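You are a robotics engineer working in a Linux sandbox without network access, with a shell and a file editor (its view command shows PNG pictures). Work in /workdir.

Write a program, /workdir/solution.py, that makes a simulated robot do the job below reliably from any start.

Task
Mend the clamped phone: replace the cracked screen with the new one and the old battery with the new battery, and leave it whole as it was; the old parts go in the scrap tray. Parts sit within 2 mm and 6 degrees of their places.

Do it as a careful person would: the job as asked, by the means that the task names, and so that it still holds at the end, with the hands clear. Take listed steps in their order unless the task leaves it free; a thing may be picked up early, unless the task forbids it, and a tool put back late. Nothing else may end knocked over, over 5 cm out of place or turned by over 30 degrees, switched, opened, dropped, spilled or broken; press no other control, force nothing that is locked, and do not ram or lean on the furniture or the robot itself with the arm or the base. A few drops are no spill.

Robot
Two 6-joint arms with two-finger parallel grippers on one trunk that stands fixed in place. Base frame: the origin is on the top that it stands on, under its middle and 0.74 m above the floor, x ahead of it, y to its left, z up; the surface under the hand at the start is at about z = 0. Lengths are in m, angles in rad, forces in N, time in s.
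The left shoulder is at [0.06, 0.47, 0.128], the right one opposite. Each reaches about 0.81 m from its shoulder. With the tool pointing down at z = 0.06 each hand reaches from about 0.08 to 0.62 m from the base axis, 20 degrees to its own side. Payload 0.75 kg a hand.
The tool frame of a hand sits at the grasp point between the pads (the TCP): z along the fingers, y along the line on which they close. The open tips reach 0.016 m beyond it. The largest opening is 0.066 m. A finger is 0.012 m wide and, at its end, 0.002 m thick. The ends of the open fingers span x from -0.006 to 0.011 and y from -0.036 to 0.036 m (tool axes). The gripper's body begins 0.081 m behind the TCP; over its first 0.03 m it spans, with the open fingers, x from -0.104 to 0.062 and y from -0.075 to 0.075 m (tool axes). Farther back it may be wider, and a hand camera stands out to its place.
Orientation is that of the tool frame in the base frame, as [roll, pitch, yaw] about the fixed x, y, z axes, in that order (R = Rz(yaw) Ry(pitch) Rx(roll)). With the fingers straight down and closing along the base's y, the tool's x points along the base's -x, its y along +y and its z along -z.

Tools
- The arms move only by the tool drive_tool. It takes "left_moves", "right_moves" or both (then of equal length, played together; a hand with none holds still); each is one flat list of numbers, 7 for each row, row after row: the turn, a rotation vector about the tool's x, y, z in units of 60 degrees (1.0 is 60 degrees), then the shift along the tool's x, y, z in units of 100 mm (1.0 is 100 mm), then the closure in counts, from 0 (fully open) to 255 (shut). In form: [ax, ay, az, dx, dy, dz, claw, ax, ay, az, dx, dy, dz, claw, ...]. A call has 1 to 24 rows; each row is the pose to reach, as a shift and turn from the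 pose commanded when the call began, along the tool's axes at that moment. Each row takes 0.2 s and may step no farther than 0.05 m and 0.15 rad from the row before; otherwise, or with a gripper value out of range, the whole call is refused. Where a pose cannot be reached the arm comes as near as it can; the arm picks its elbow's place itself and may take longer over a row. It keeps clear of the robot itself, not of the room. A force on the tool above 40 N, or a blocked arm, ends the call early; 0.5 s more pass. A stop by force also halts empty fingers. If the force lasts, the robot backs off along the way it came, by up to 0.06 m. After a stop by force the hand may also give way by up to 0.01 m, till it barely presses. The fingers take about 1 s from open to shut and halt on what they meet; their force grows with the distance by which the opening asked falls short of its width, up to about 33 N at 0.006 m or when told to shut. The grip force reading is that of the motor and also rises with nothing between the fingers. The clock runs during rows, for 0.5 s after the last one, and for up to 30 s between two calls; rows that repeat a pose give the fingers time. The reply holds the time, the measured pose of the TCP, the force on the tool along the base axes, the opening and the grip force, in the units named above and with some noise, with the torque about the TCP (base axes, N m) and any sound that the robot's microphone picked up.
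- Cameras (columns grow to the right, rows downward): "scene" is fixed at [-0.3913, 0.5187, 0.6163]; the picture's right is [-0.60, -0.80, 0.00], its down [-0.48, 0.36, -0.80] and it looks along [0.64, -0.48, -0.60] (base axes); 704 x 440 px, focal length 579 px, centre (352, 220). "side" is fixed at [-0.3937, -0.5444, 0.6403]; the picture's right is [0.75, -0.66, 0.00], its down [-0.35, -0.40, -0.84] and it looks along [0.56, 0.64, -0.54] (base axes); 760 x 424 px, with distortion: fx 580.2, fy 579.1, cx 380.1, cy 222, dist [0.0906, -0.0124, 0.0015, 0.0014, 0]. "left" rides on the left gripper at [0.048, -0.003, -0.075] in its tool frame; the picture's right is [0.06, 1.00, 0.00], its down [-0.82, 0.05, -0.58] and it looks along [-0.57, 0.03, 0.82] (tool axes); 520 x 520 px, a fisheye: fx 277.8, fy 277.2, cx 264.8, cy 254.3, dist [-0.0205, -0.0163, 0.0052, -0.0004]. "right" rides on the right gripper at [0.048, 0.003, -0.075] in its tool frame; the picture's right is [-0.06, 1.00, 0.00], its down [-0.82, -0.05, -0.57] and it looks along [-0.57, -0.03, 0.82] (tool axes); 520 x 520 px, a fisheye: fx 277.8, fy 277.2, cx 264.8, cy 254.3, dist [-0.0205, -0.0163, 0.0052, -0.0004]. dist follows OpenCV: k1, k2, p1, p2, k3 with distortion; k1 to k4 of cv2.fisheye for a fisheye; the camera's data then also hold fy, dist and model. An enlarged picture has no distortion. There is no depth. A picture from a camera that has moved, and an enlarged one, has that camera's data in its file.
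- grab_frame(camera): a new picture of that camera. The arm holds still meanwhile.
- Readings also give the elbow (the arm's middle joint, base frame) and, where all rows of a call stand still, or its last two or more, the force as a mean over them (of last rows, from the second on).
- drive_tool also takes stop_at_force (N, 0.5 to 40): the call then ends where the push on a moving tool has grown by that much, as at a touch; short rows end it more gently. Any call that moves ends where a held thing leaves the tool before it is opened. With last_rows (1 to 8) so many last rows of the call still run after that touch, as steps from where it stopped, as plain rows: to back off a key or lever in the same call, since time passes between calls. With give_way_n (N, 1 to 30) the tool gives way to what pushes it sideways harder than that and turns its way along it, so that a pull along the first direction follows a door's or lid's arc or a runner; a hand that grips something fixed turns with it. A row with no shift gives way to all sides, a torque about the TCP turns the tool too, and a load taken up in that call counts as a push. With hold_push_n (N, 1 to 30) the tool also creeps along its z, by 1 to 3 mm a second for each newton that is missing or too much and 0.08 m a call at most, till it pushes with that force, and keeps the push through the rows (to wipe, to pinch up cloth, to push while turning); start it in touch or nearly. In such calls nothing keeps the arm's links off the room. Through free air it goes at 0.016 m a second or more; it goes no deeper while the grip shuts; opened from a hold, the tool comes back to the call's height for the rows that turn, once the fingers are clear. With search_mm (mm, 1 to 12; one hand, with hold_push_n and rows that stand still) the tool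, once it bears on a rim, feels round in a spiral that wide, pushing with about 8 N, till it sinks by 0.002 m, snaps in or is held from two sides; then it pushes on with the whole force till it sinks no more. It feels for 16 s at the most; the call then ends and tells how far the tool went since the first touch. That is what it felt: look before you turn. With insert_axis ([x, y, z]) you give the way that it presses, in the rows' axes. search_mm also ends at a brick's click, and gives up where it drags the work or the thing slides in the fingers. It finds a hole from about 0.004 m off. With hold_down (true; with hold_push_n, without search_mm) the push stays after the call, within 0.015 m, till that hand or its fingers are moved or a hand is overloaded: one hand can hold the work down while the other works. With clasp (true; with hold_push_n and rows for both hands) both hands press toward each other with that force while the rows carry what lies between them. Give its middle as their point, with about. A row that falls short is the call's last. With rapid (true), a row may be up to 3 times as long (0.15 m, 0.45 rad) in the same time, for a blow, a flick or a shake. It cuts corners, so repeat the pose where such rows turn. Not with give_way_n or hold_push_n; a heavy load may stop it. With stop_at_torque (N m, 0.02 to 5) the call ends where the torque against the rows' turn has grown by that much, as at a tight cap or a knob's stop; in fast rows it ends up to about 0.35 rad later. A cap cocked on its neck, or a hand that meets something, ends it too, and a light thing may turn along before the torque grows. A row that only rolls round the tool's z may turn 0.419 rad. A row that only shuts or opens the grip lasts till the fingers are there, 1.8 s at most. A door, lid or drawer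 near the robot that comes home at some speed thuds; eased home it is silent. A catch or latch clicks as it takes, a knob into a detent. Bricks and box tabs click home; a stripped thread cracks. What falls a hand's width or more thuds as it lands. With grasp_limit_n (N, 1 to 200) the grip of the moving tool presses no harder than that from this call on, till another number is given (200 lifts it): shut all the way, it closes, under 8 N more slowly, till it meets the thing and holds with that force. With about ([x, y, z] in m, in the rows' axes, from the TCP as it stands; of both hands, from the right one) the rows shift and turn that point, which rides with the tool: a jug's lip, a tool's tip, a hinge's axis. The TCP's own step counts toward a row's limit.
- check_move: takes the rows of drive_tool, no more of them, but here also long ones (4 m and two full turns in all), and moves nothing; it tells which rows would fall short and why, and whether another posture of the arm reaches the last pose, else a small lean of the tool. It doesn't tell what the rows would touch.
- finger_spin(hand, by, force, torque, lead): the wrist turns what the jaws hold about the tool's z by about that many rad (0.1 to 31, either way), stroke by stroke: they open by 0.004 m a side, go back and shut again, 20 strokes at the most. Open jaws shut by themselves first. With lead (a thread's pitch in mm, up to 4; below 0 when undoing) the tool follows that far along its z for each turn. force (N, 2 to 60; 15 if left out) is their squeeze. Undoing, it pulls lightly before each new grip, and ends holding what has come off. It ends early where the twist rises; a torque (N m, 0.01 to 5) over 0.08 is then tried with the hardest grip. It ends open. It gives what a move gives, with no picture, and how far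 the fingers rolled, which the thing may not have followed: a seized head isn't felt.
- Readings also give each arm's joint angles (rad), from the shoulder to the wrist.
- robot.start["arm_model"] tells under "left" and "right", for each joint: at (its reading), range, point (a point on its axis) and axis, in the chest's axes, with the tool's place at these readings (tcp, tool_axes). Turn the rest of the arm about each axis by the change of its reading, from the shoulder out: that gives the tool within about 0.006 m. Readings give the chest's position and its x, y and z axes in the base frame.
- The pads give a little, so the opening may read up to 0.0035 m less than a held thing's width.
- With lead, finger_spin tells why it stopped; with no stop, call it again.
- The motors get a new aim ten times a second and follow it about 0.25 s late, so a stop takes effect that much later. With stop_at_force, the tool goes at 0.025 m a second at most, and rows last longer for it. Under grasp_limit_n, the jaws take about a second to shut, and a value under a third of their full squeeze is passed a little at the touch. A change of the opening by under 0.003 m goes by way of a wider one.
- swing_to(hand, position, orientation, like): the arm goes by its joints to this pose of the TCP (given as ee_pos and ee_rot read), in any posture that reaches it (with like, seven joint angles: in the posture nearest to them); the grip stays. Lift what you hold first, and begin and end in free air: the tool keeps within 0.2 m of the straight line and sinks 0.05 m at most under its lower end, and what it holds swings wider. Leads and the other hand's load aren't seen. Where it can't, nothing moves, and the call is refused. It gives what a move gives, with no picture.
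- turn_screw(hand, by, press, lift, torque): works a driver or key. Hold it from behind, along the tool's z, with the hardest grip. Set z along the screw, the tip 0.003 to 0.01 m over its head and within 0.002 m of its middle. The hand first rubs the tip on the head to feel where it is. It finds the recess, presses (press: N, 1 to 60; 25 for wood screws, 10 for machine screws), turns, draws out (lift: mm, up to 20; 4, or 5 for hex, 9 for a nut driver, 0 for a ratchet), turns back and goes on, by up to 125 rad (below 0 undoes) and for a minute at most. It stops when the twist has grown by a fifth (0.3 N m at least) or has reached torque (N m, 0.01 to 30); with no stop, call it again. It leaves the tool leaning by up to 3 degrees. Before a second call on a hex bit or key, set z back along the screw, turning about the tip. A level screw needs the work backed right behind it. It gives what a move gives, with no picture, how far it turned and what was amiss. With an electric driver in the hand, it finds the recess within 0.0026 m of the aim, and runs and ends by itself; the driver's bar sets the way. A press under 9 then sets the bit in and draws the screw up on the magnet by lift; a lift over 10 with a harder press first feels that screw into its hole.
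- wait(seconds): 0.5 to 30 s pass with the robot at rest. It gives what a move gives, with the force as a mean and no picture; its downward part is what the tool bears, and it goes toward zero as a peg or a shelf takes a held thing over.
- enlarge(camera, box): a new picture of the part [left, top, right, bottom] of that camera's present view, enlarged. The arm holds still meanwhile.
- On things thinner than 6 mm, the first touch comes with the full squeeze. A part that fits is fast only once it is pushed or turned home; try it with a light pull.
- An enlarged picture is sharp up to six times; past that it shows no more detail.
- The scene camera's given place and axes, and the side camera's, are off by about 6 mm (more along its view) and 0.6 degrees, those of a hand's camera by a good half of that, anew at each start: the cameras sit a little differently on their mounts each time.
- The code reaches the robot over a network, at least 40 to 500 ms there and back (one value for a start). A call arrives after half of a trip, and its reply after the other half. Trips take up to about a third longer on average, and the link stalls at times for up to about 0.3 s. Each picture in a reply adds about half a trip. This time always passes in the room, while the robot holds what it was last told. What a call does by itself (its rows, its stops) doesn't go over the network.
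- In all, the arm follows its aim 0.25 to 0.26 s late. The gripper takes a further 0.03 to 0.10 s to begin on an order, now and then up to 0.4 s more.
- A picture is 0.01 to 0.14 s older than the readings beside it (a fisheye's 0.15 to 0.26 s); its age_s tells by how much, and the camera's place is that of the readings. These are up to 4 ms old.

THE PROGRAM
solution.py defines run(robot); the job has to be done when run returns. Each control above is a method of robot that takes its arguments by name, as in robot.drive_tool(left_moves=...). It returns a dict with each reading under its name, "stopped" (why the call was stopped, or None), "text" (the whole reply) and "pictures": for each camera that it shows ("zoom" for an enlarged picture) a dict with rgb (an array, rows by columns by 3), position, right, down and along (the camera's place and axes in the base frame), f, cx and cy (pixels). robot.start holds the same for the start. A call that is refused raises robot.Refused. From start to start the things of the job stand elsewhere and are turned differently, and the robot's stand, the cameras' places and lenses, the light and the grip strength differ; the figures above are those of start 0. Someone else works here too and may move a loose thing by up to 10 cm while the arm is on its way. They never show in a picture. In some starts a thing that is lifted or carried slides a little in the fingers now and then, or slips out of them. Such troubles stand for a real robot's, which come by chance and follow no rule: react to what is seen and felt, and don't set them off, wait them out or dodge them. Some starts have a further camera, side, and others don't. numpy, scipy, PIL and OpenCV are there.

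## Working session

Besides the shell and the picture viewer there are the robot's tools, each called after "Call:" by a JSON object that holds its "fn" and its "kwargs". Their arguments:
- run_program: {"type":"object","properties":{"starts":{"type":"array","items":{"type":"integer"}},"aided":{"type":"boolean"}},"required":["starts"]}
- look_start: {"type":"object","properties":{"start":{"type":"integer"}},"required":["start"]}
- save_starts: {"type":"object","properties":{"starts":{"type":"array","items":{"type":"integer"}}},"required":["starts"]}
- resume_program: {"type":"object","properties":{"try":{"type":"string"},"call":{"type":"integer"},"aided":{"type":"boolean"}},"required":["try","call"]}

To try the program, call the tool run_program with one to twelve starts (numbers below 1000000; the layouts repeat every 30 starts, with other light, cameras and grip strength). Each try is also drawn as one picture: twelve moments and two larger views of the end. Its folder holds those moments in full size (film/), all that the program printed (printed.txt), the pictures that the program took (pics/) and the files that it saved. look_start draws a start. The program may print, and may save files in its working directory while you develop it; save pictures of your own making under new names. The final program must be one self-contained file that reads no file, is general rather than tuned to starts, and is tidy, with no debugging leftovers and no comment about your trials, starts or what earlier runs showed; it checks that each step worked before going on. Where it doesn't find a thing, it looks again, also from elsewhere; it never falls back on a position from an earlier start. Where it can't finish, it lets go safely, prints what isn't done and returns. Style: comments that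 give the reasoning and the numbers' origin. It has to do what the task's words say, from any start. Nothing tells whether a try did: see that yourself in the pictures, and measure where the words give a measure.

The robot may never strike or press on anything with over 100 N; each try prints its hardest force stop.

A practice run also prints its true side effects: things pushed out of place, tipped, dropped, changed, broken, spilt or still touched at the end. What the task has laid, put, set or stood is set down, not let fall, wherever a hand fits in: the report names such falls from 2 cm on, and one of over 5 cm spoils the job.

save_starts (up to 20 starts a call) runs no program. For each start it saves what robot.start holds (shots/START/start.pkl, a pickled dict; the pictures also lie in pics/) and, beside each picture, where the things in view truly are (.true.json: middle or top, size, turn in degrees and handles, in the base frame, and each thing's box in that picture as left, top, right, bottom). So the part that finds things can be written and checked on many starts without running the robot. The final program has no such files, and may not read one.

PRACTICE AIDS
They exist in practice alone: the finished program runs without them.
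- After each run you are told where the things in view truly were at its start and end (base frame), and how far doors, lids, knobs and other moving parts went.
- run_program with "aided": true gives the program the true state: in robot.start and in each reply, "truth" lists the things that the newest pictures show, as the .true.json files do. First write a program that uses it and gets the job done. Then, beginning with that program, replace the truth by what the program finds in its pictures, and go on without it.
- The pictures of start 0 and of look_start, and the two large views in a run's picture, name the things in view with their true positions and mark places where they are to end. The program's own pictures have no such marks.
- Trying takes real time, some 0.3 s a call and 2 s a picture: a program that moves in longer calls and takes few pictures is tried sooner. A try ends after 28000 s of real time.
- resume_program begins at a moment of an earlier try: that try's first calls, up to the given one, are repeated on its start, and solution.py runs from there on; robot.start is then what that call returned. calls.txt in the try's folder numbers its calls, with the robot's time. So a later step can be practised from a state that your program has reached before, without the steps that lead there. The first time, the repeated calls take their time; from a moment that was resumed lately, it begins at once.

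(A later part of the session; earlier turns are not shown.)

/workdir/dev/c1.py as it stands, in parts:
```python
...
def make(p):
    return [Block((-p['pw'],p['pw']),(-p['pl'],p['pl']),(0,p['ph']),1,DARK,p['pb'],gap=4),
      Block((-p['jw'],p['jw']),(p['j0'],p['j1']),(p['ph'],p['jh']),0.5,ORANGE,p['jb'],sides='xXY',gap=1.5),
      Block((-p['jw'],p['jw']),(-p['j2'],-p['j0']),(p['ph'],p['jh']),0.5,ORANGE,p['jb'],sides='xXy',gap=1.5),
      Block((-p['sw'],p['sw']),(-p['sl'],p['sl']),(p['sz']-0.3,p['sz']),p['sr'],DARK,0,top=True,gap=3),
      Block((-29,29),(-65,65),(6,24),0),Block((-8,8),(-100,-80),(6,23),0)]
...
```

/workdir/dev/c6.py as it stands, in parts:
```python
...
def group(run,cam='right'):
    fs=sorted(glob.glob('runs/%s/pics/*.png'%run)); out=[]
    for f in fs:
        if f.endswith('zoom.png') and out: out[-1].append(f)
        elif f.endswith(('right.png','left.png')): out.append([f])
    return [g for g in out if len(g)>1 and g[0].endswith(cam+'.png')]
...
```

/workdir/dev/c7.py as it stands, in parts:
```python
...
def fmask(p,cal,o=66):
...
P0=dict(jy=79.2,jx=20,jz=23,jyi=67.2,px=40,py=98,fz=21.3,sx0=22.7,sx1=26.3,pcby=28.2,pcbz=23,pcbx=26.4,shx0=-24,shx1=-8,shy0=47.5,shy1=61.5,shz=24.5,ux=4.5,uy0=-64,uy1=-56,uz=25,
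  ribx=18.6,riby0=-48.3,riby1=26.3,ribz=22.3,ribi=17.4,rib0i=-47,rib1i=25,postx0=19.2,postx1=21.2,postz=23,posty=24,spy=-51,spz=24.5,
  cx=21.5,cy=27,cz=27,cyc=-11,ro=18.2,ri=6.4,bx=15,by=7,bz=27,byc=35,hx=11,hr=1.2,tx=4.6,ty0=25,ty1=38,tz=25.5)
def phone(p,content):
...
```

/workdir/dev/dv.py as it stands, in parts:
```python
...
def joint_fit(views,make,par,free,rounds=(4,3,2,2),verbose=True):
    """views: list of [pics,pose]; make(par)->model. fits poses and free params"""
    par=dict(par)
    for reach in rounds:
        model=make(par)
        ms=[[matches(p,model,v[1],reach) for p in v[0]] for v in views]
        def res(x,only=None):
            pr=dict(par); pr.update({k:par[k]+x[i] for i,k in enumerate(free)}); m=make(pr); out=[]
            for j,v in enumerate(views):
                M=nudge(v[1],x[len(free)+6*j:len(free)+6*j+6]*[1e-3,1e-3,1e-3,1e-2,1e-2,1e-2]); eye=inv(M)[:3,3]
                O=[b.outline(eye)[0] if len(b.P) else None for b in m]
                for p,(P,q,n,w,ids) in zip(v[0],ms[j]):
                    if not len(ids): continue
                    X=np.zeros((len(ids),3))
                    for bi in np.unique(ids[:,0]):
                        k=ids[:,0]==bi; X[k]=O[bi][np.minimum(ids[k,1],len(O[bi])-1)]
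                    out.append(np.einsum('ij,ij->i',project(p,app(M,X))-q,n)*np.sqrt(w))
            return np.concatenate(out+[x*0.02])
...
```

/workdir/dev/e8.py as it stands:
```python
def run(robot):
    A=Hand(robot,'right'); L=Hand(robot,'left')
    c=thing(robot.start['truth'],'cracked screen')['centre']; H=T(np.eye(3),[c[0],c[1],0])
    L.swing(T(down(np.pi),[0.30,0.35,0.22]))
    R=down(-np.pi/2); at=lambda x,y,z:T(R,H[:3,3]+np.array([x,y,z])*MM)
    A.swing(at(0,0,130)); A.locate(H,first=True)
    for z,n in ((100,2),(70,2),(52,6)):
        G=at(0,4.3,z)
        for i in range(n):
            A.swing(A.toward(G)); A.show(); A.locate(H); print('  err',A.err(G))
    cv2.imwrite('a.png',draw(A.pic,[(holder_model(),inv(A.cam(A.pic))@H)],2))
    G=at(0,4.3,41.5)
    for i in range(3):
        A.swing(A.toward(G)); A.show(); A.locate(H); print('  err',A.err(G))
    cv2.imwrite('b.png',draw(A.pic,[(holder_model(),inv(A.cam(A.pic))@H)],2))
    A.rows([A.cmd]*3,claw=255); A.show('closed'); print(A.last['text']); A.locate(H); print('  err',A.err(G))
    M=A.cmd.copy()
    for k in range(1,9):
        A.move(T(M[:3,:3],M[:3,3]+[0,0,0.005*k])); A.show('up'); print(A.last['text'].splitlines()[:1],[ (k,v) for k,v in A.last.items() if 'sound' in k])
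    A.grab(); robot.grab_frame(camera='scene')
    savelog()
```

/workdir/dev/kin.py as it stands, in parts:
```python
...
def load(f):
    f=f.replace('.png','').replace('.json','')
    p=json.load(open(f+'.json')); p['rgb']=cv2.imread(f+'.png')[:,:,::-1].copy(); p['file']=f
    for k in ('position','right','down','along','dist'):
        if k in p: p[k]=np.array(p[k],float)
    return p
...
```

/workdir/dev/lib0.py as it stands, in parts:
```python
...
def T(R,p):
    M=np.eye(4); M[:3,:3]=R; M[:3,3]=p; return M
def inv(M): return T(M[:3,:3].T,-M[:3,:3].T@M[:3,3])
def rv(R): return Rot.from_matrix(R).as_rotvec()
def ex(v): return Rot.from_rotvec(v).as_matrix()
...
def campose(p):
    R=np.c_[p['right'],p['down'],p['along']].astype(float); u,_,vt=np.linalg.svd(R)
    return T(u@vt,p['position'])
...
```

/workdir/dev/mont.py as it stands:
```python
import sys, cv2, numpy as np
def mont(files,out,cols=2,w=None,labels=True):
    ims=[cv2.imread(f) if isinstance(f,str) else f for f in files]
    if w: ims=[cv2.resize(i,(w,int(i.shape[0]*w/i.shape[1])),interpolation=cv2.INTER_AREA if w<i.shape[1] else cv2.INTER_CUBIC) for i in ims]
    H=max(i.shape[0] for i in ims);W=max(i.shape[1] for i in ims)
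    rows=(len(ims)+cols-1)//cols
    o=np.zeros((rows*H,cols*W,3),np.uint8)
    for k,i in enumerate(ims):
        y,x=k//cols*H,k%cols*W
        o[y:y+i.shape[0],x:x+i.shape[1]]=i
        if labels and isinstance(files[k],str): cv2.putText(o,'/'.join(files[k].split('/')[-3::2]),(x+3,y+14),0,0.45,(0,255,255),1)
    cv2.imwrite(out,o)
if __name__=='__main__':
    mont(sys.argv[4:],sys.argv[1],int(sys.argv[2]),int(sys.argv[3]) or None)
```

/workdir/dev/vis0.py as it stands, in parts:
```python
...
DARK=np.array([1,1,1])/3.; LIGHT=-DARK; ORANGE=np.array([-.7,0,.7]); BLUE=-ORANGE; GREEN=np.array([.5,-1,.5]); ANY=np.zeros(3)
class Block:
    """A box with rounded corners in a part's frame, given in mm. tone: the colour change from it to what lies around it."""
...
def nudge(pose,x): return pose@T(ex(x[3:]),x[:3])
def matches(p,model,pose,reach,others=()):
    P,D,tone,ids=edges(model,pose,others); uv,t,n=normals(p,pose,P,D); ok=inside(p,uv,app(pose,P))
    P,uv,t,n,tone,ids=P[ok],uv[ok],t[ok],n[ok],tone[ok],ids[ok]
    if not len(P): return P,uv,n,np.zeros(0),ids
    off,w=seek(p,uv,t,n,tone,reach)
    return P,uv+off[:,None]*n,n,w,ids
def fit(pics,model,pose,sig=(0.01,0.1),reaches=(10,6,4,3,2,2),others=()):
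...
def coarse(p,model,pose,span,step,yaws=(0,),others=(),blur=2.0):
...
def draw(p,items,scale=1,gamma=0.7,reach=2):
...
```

View /workdir/dev/m1.png

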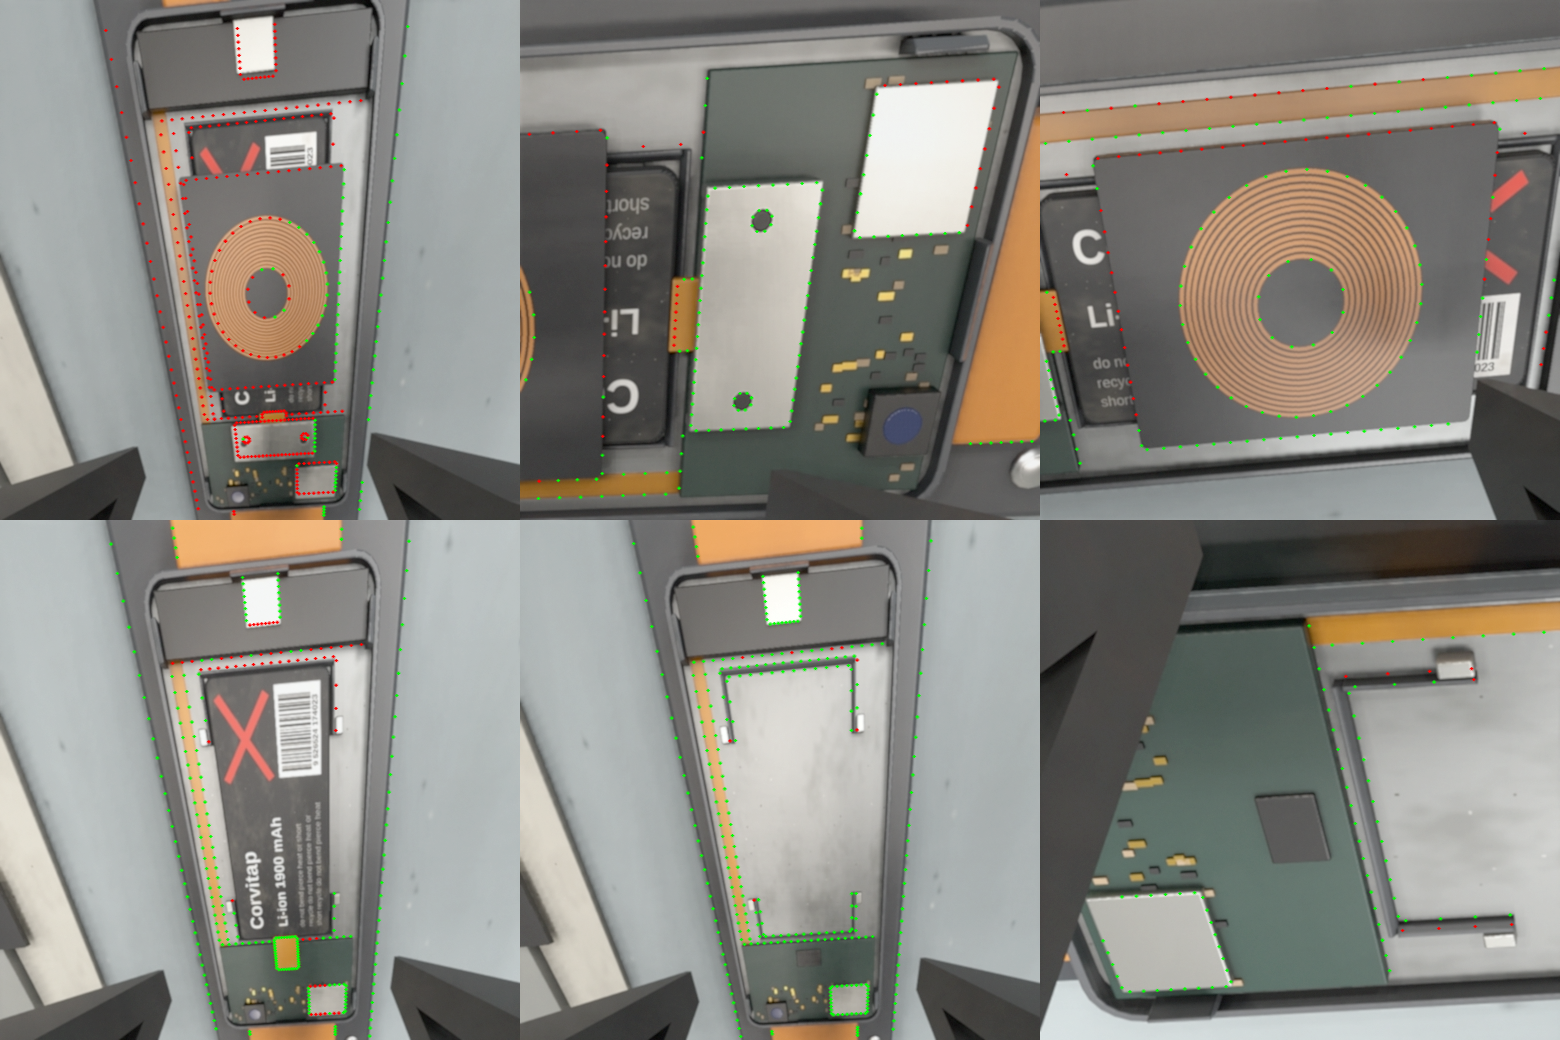

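```bash
cd /workdir; python3 - <<'EOF'
s=open('dev/dv.py').read()
s=s.replace("""        model=make(par)
        ms=[[matches(p,model,v[1],reach) for p in v[0]] for v in views]""","""        ms=[[matches(p,make(par,v),v[1],reach) for p in v[0]] for v in views]""").replace("m=make(pr); out=[]","out=[]; cache={}").replace("""                M=nudge(v[1],x[len(free)+6*j:len(free)+6*j+6]*[1e-3,1e-3,1e-3,1e-2,1e-2,1e-2]); eye=inv(M)[:3,3]
""","""                M=nudge(v[1],x[len(free)+6*j:len(free)+6*j+6]*[1e-3,1e-3,1e-3,1e-2,1e-2,1e-2]); eye=inv(M)[:3,3]
                if v[2] not in cache: cache[v[2]]=make(pr,v)
                m=cache[v[2]]
""")
open('dev/dv.py','w').write(s)
EOF
cat > dev/c8.py <<'EOF'
from c7 import *
V=pickle.load(open('dev/vall.pkl','rb'))
for v in V[:8]: v[0]=v[0][2:]
for f in group('014_start0')[:6]:
    ps=[fmask(load(x),CAL['right']) for x in f]; p=ps[0]; C=campose(p); C=T(ex(np.radians([1.7,-.6,-3.7]))@C[:3,:3],C[:3,3]+[-.006,.003,.007]); m=phone(P0,'full')
    M,sc=coarse(p,m,inv(C)@H,0.02,0.001,yaws=np.radians([-2,0,2]),blur=2)
    M,info=fit([p],m,M,sig=(0.01,0.05),reaches=(8,6,4,3,2,2)); M,info=fit(ps,m,M,sig=(0.01,0.05),reaches=(8,6,4,3,2,2)); V.append([ps,M,'full'])
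def mk(p,v):
    m=phone(p,v[2]); return m[:-2] if v[2]!='empty' else m[:-4]+m[-2:]
par=dict(P0,ribz=21.3,sx0=23.1,sx1=26.5,uy1=-55.2,ro=17.9,cx=21.3,bx=14.8,by=6.8,spy=-50.7,shy0=47.4,shy1=61.1,ux=4.3,rib0i=-47.3,rib1i=25.5)
free='jy jx jz px fz sx0 sx1 pcby pcbz shx0 shx1 shy0 shy1 shz ux uy1 uz spy spz cx cy cz cyc ro ri bx by bz byc hx hr tx ty0 ty1 tz ribi rib0i rib1i ribz'.split()
par=joint_fit(V,mk,par,free,rounds=(4,3,2))
for v in V:
    print(v[0][0]['file'],[round(fit([p],mk(par,v),v[1],sig=(1e-6,1e-6),reaches=(2,))[1]['good'],2) for p in v[0]])
EOF
time python3 dev/c8.py
cat > dev/c9.py <<'EOF'
from c7 import *
G=group('016_start0','left')
def batt(p,v=None):
    g=type('P',(),p)
    return [Block((-g.x,g.x),(-g.y,g.y),(-g.h,0),g.r,BLUE,bevel=g.b),Block((-g.tx,g.tx),(g.ty0,g.ty1),(g.tz-.5,g.tz),0,ORANGE,top=True,gap=1)]
def scr(p,v=None):
    g=type('P',(),p)
    return [Block((-g.x,g.x),(-g.y,g.y),(-g.h,0),g.r,DARK,bevel=g.b,gap=3),Block((-g.sx,g.sx),(g.sy0,g.sy1),(0,0),0,GREEN,gap=1.5)]
for name,gs,mk,par,pose,free in (('b',G[:5],batt,dict(x=17,y=36,h=4.2,r=2.5,b=.3,tx=4.5,ty0=36.2,ty1=49,tz=0),T(np.eye(3),[.226,.2205,.016]),'y h r tx ty0 ty1 tz'),
   ('s',G[5:],scr,dict(x=30,y=66,h=5.2,r=7,b=.3,sx=8.5,sy0=48,sy1=60),T(ex([0,0,np.radians(81)])@ex([np.radians(-2),0,0]),[.051,.234,.0085]),'x h r sx sy0 sy1')):
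    V=[]
    for f in gs:
        ps=[fmask(load(x),CAL['left']) for x in f]; p=ps[0]; m=mk(par)
        M,sc=coarse(p,m,inv(campose(p))@pose,0.025,0.001,yaws=np.radians([-6,-4,-2,0,2,4,6]),blur=2)
        M,info=fit([p],m,M,sig=(0.01,0.07),reaches=(10,8,6,4,3,2,2)); M,info=fit(ps,m,M,sig=(0.01,0.05),reaches=(10,8,6,4,3,2,2)); W=campose(p)@M
        print(f[0],round(info['good'],2),round(info['rms'],2),(W[:3,3]*1e3).round(1),np.degrees(rv(W[:3,:3]@pose[:3,:3].T)).round(1)); V.append([ps,M,name])
    par=joint_fit(V,mk,par,free.split())
    mont([draw(v[0][1],[(mk(par),v[1])]) for v in V[1:4]],'dev/m%d.png'%(2+(name=='s')),3)
mont(['dev/m2.png','dev/m3.png'],'dev/m1.png',1,labels=False)
EOF
python3 dev/c9.py
```

```text
med 0.19557431113398177 jy=78.74(0.04) jx=19.83(0.01) jz=22.66(0.03) px=39.83(0.01) fz=21.09(0.03) sx0=23.04(0.01) sx1=26.42(0.01) pcby=27.95(0.02) pcbz=22.72(0.05) shx0=-23.80(0.01) shx1=-8.12(0.01) shy0=47.06(0.03) shy1=60.81(0.03) shz=24.23(0.03) ux=4.30(0.01) uy1=-55.17(0.03) uz=24.76(0.04) spy=-50.76(0.02) spz=23.55(0.07) cx=21.31(0.01) cy=26.99(0.01) cz=26.87(0.03) cyc=-11.02(0.02) ro=17.84(0.01) ri=6.45(0.01) bx=14.82(0.01) by=6.83(0.00) bz=26.66(0.02) byc=34.98(0.02) hx=11.01(0.01) hr=1.24(0.01) tx=4.43(0.01) ty0=24.89(0.02) ty1=37.89(0.03) tz=24.99(0.03) ribi=17.39(0.01) rib0i=-47.30(0.03) rib1i=25.39(0.02) ribz=20.90(0.03)
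runs/012_start0/pics/061_zoom [np.float64(0.86), np.float64(0.83)]
runs/012_start0/pics/066_zoom [np.float64(0.17), np.float64(0.3)]
runs/012_start0/pics/071_zoom [np.float64(0.9), np.float64(0.86)]
runs/012_start0/pics/077_zoom [np.float64(0.88), np.float64(0.79)]
runs/012_start0/pics/083_zoom [np.float64(0.82), np.float64(0.65)]
runs/012_start0/pics/088_zoom [np.float64(0.92), np.float64(0.94)]
runs/012_start0/pics/094_zoom [np.float64(0.93), np.float64(0.89)]
runs/012_start0/pics/100_zoom [np.float64(0.83), np.float64(0.87)]
runs/015_start0/pics/165_right [np.float64(0.98), np.float64(1.0), np.float64(0.98), np.float64(0.98)]
runs/015_start0/pics/176_right [np.float64(0.97), np.float64(0.87), np.float64(0.9), np.float64(0.98)]
runs/015_start0/pics/187_right [np.float64(0.96), np.float64(0.98), np.float64(0.99), np.float64(0.99)]
runs/015_start0/pics/198_right [np.float64(0.97), np.float64(0.94), np.float64(0.94), np.float64(0.99)]
runs/016_start0/pics/262_right [np.float64(0.99), np.float64(1.0), np.float64(0.96), np.float64(1.0)]
runs/016_start0/pics/272_right [np.float64(0.95), np.float64(0.81), np.float64(1.0), np.float64(0.87)]
runs/016_start0/pics/283_right [np.float64(0.92), np.float64(0.91), np.float64(0.86), np.float64(0.8)]
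runs/016_start0/pics/294_right [np.float64(0.94), np.float64(0.89), np.float64(0.86), np.float64(0.98)]
runs/014_start0/pics/066_right [np.float64(0.93), np.float64(0.87), np.float64(0.87)]
runs/014_start0/pics/077_right [np.float64(0.81), np.float64(0.82), np.float64(0.56)]
runs/014_start0/pics/087_right [np.float64(0.83), np.float64(0.8), np.float64(0.48)]
runs/014_start0/pics/098_right [np.float64(0.81), np.float64(0.89), np.float64(0.74)]
runs/014_start0/pics/108_right [np.float64(0.96), np.float64(0.8), np.float64(0.91)]
runs/014_start0/pics/119_right [np.float64(0.86), np.float64(0.82), np.float64(0.8)]
runs/016_start0/pics/309_left.png 0.95 0.33 [225.2 224.2  15.8] [-1.3  1.2 -1.5]
runs/016_start0/pics/317_left.png 0.85 0.36 [225.4 224.2  16.4] [-1.   0.9 -1.5]
runs/016_start0/pics/326_left.png 0.78 0.31 [225.5 224.1  17. ] [-0.  -4.  -1.2]
runs/016_start0/pics/335_left.png 0.85 0.28 [225.4 222.9  17.1] [ 0.7  0.4 -1.2]
runs/016_start0/pics/343_left.png 0.9 0.4 [224.9 223.9  17.1] [-0.6  0.7 -1.4]
med 0.17238046665226803 y=36.28(0.05) h=2.38(0.24) r=2.24(0.09) tx=4.41(0.01) ty0=36.10(0.07) ty1=49.15(0.07) tz=1.36(0.16)
runs/016_start0/pics/352_left.png 0.75 0.34 [ 51.8 238.9   9.2] [ 0.8 -1.  -1. ]
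runs/016_start0/pics/360_left.png 0.75 0.3 [ 52.9 237.4   9.3] [ 0.2 -0.4 -0.9]
runs/016_start0/pics/369_left.png 0.79 0.19 [ 53.1 238.6   9.8] [ 1.3 -0.2 -0.8]
runs/016_start0/pics/377_left.png 0.8 0.31 [ 53.8 238.7  10.5] [ 0.7  1.1 -0.9]
med 0.0985728111600852 x=29.77(0.02) h=5.94(0.33) r=6.69(0.10) sx=7.93(0.03) sy0=53.08(0.04) sy1=61.95(0.03)
real	0m15.741s
user	0m16.403s
sys	0m0.762s
```

View /workdir/dev/m1.png

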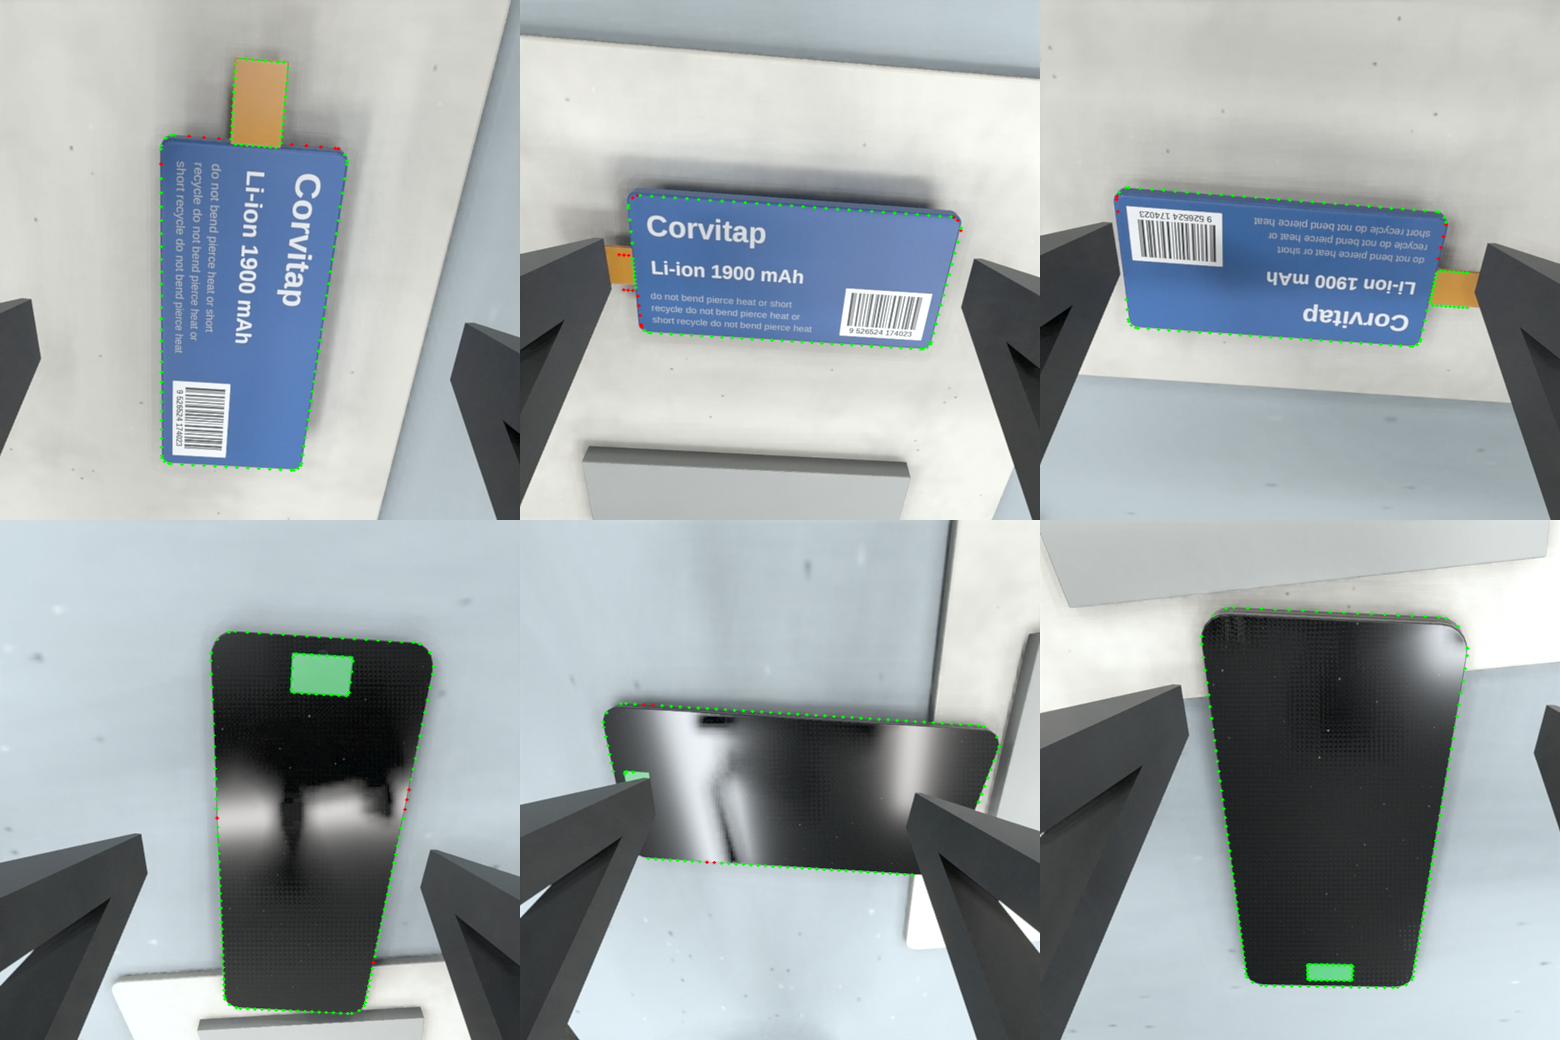

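```bash
cd /workdir
cat > dev/l1.py <<'EOF'
from dv import *
im=np.full((5*300,6*260,3),255,np.uint8)
for s in range(30):
    seen={}
    for f in glob.glob('shots/%d/pics/*.true.json'%s):
        for t in json.load(open(f))['things']:
            if 'centre' in t: seen[(t['name'],tuple(t['size']))]=t
    ox,oy=s%6*260,s//6*300; P=lambda x,y:(int(ox+20+x*340),int(oy+200-y*340))
    for t in seen.values():
        if t['centre'][1]>.5 and t['name']!='parts board': continue
        a=np.radians(t['yaw']); R=np.array([[np.cos(a),-np.sin(a)],[np.sin(a),np.cos(a)]])
        c=[P(*(t['centre'][:2]+R@(np.array(t['size'][:2])*k/2))) for k in ((1,1),(1,-1),(-1,-1),(-1,1))]
        col={'new screen':(0,160,0),'new battery':(255,0,0),'scrap tray':(0,0,255),'cracked screen':(0,0,0)}.get(t['name'],(160,160,160))
        cv2.polylines(im,[np.array(c)],True,col,1,cv2.LINE_AA)
        if t['name']=='new screen': cv2.circle(im,P(*(t['centre'][:2]-R@[.057,0])),3,col,-1); cv2.putText(im,'%d z%.0f t%d'%(s,t['centre'][2]*1e3,t['tilt']),(ox+5,oy+290),0,.45,(0,0,0))
    cv2.circle(im,P(0,0),int(.045*340),(0,0,0),1); cv2.circle(im,P(.06,.47),12,(0,0,0),1)
cv2.imwrite('dev/m1.png',im)
EOF
python3 dev/l1.py
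```

```text
(no output)
```

View /workdir/dev/m1.png

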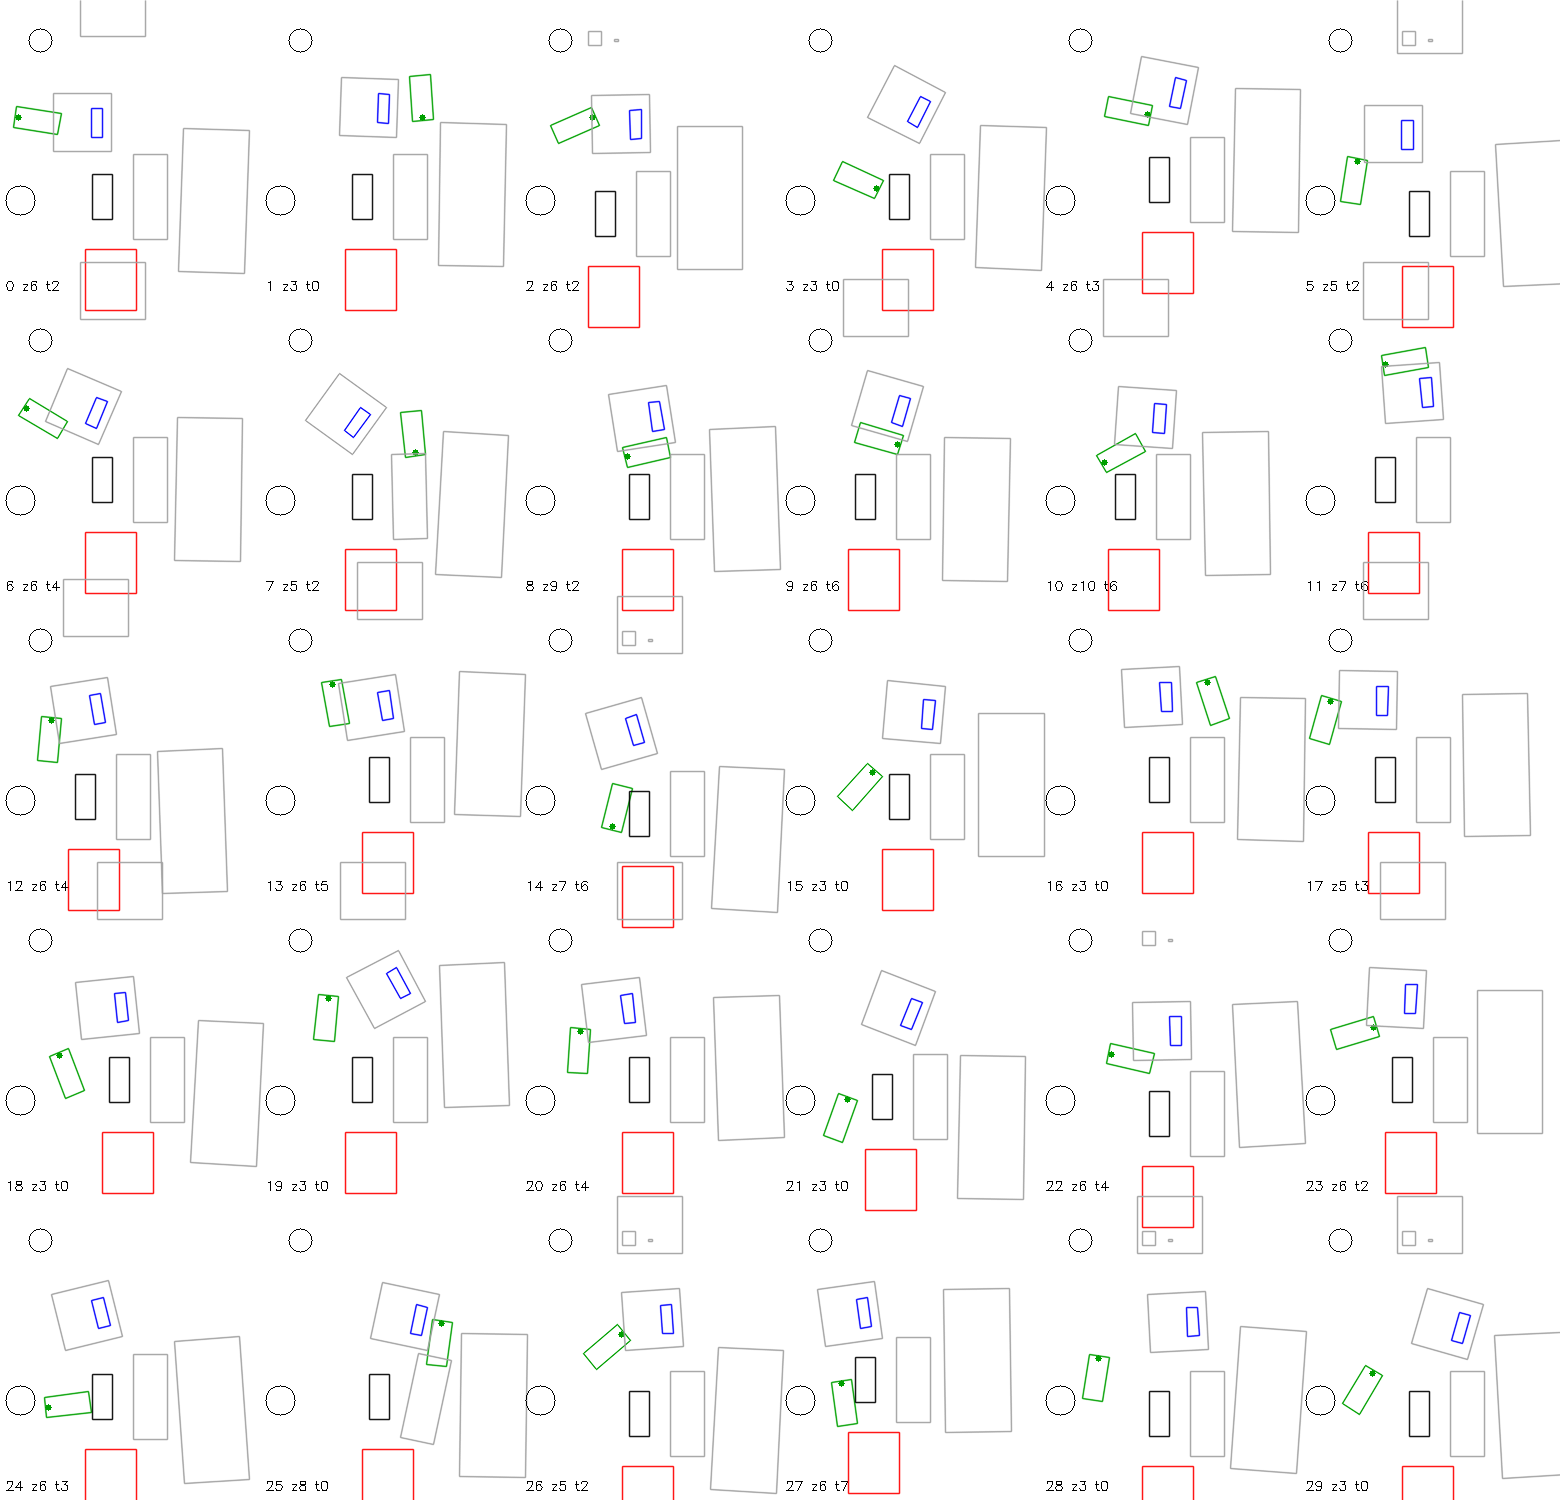

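```bash
cd /workdir; python3 -c "
import pickle,numpy as np
st=pickle.load(open('shots/0/start.pkl','rb'))
for s in ('left','right'):
    print({k:np.round(v,3).tolist() for k,v in st['arm_model'][s].items()})
L=pickle.load(open('runs/015_start0/log.pkl','rb'))
print([{k:v for k,v in l['r'].items() if 'heard' in k or 'sound' in k} for l in L if 'heard' in l['r']['text']])
"; python3 dev/mont.py dev/m1.png 3 520 runs/016_start0/pics/241_right.png runs/012_start0/pics/056_right.png runs/014_start0/pics/127_right.png
```

```text
Traceback (most recent call last):
  File "<string>", line 5, in <module>
    print({k:np.round(v,3).tolist() for k,v in st['arm_model'][s].items()})
             ~~~~~~~~^^^^^
numpy._core._exceptions._UFuncOutputCastingError: Cannot cast ufunc 'multiply' output from dtype('float64') to dtype('bool') with casting rule 'same_kind'
```

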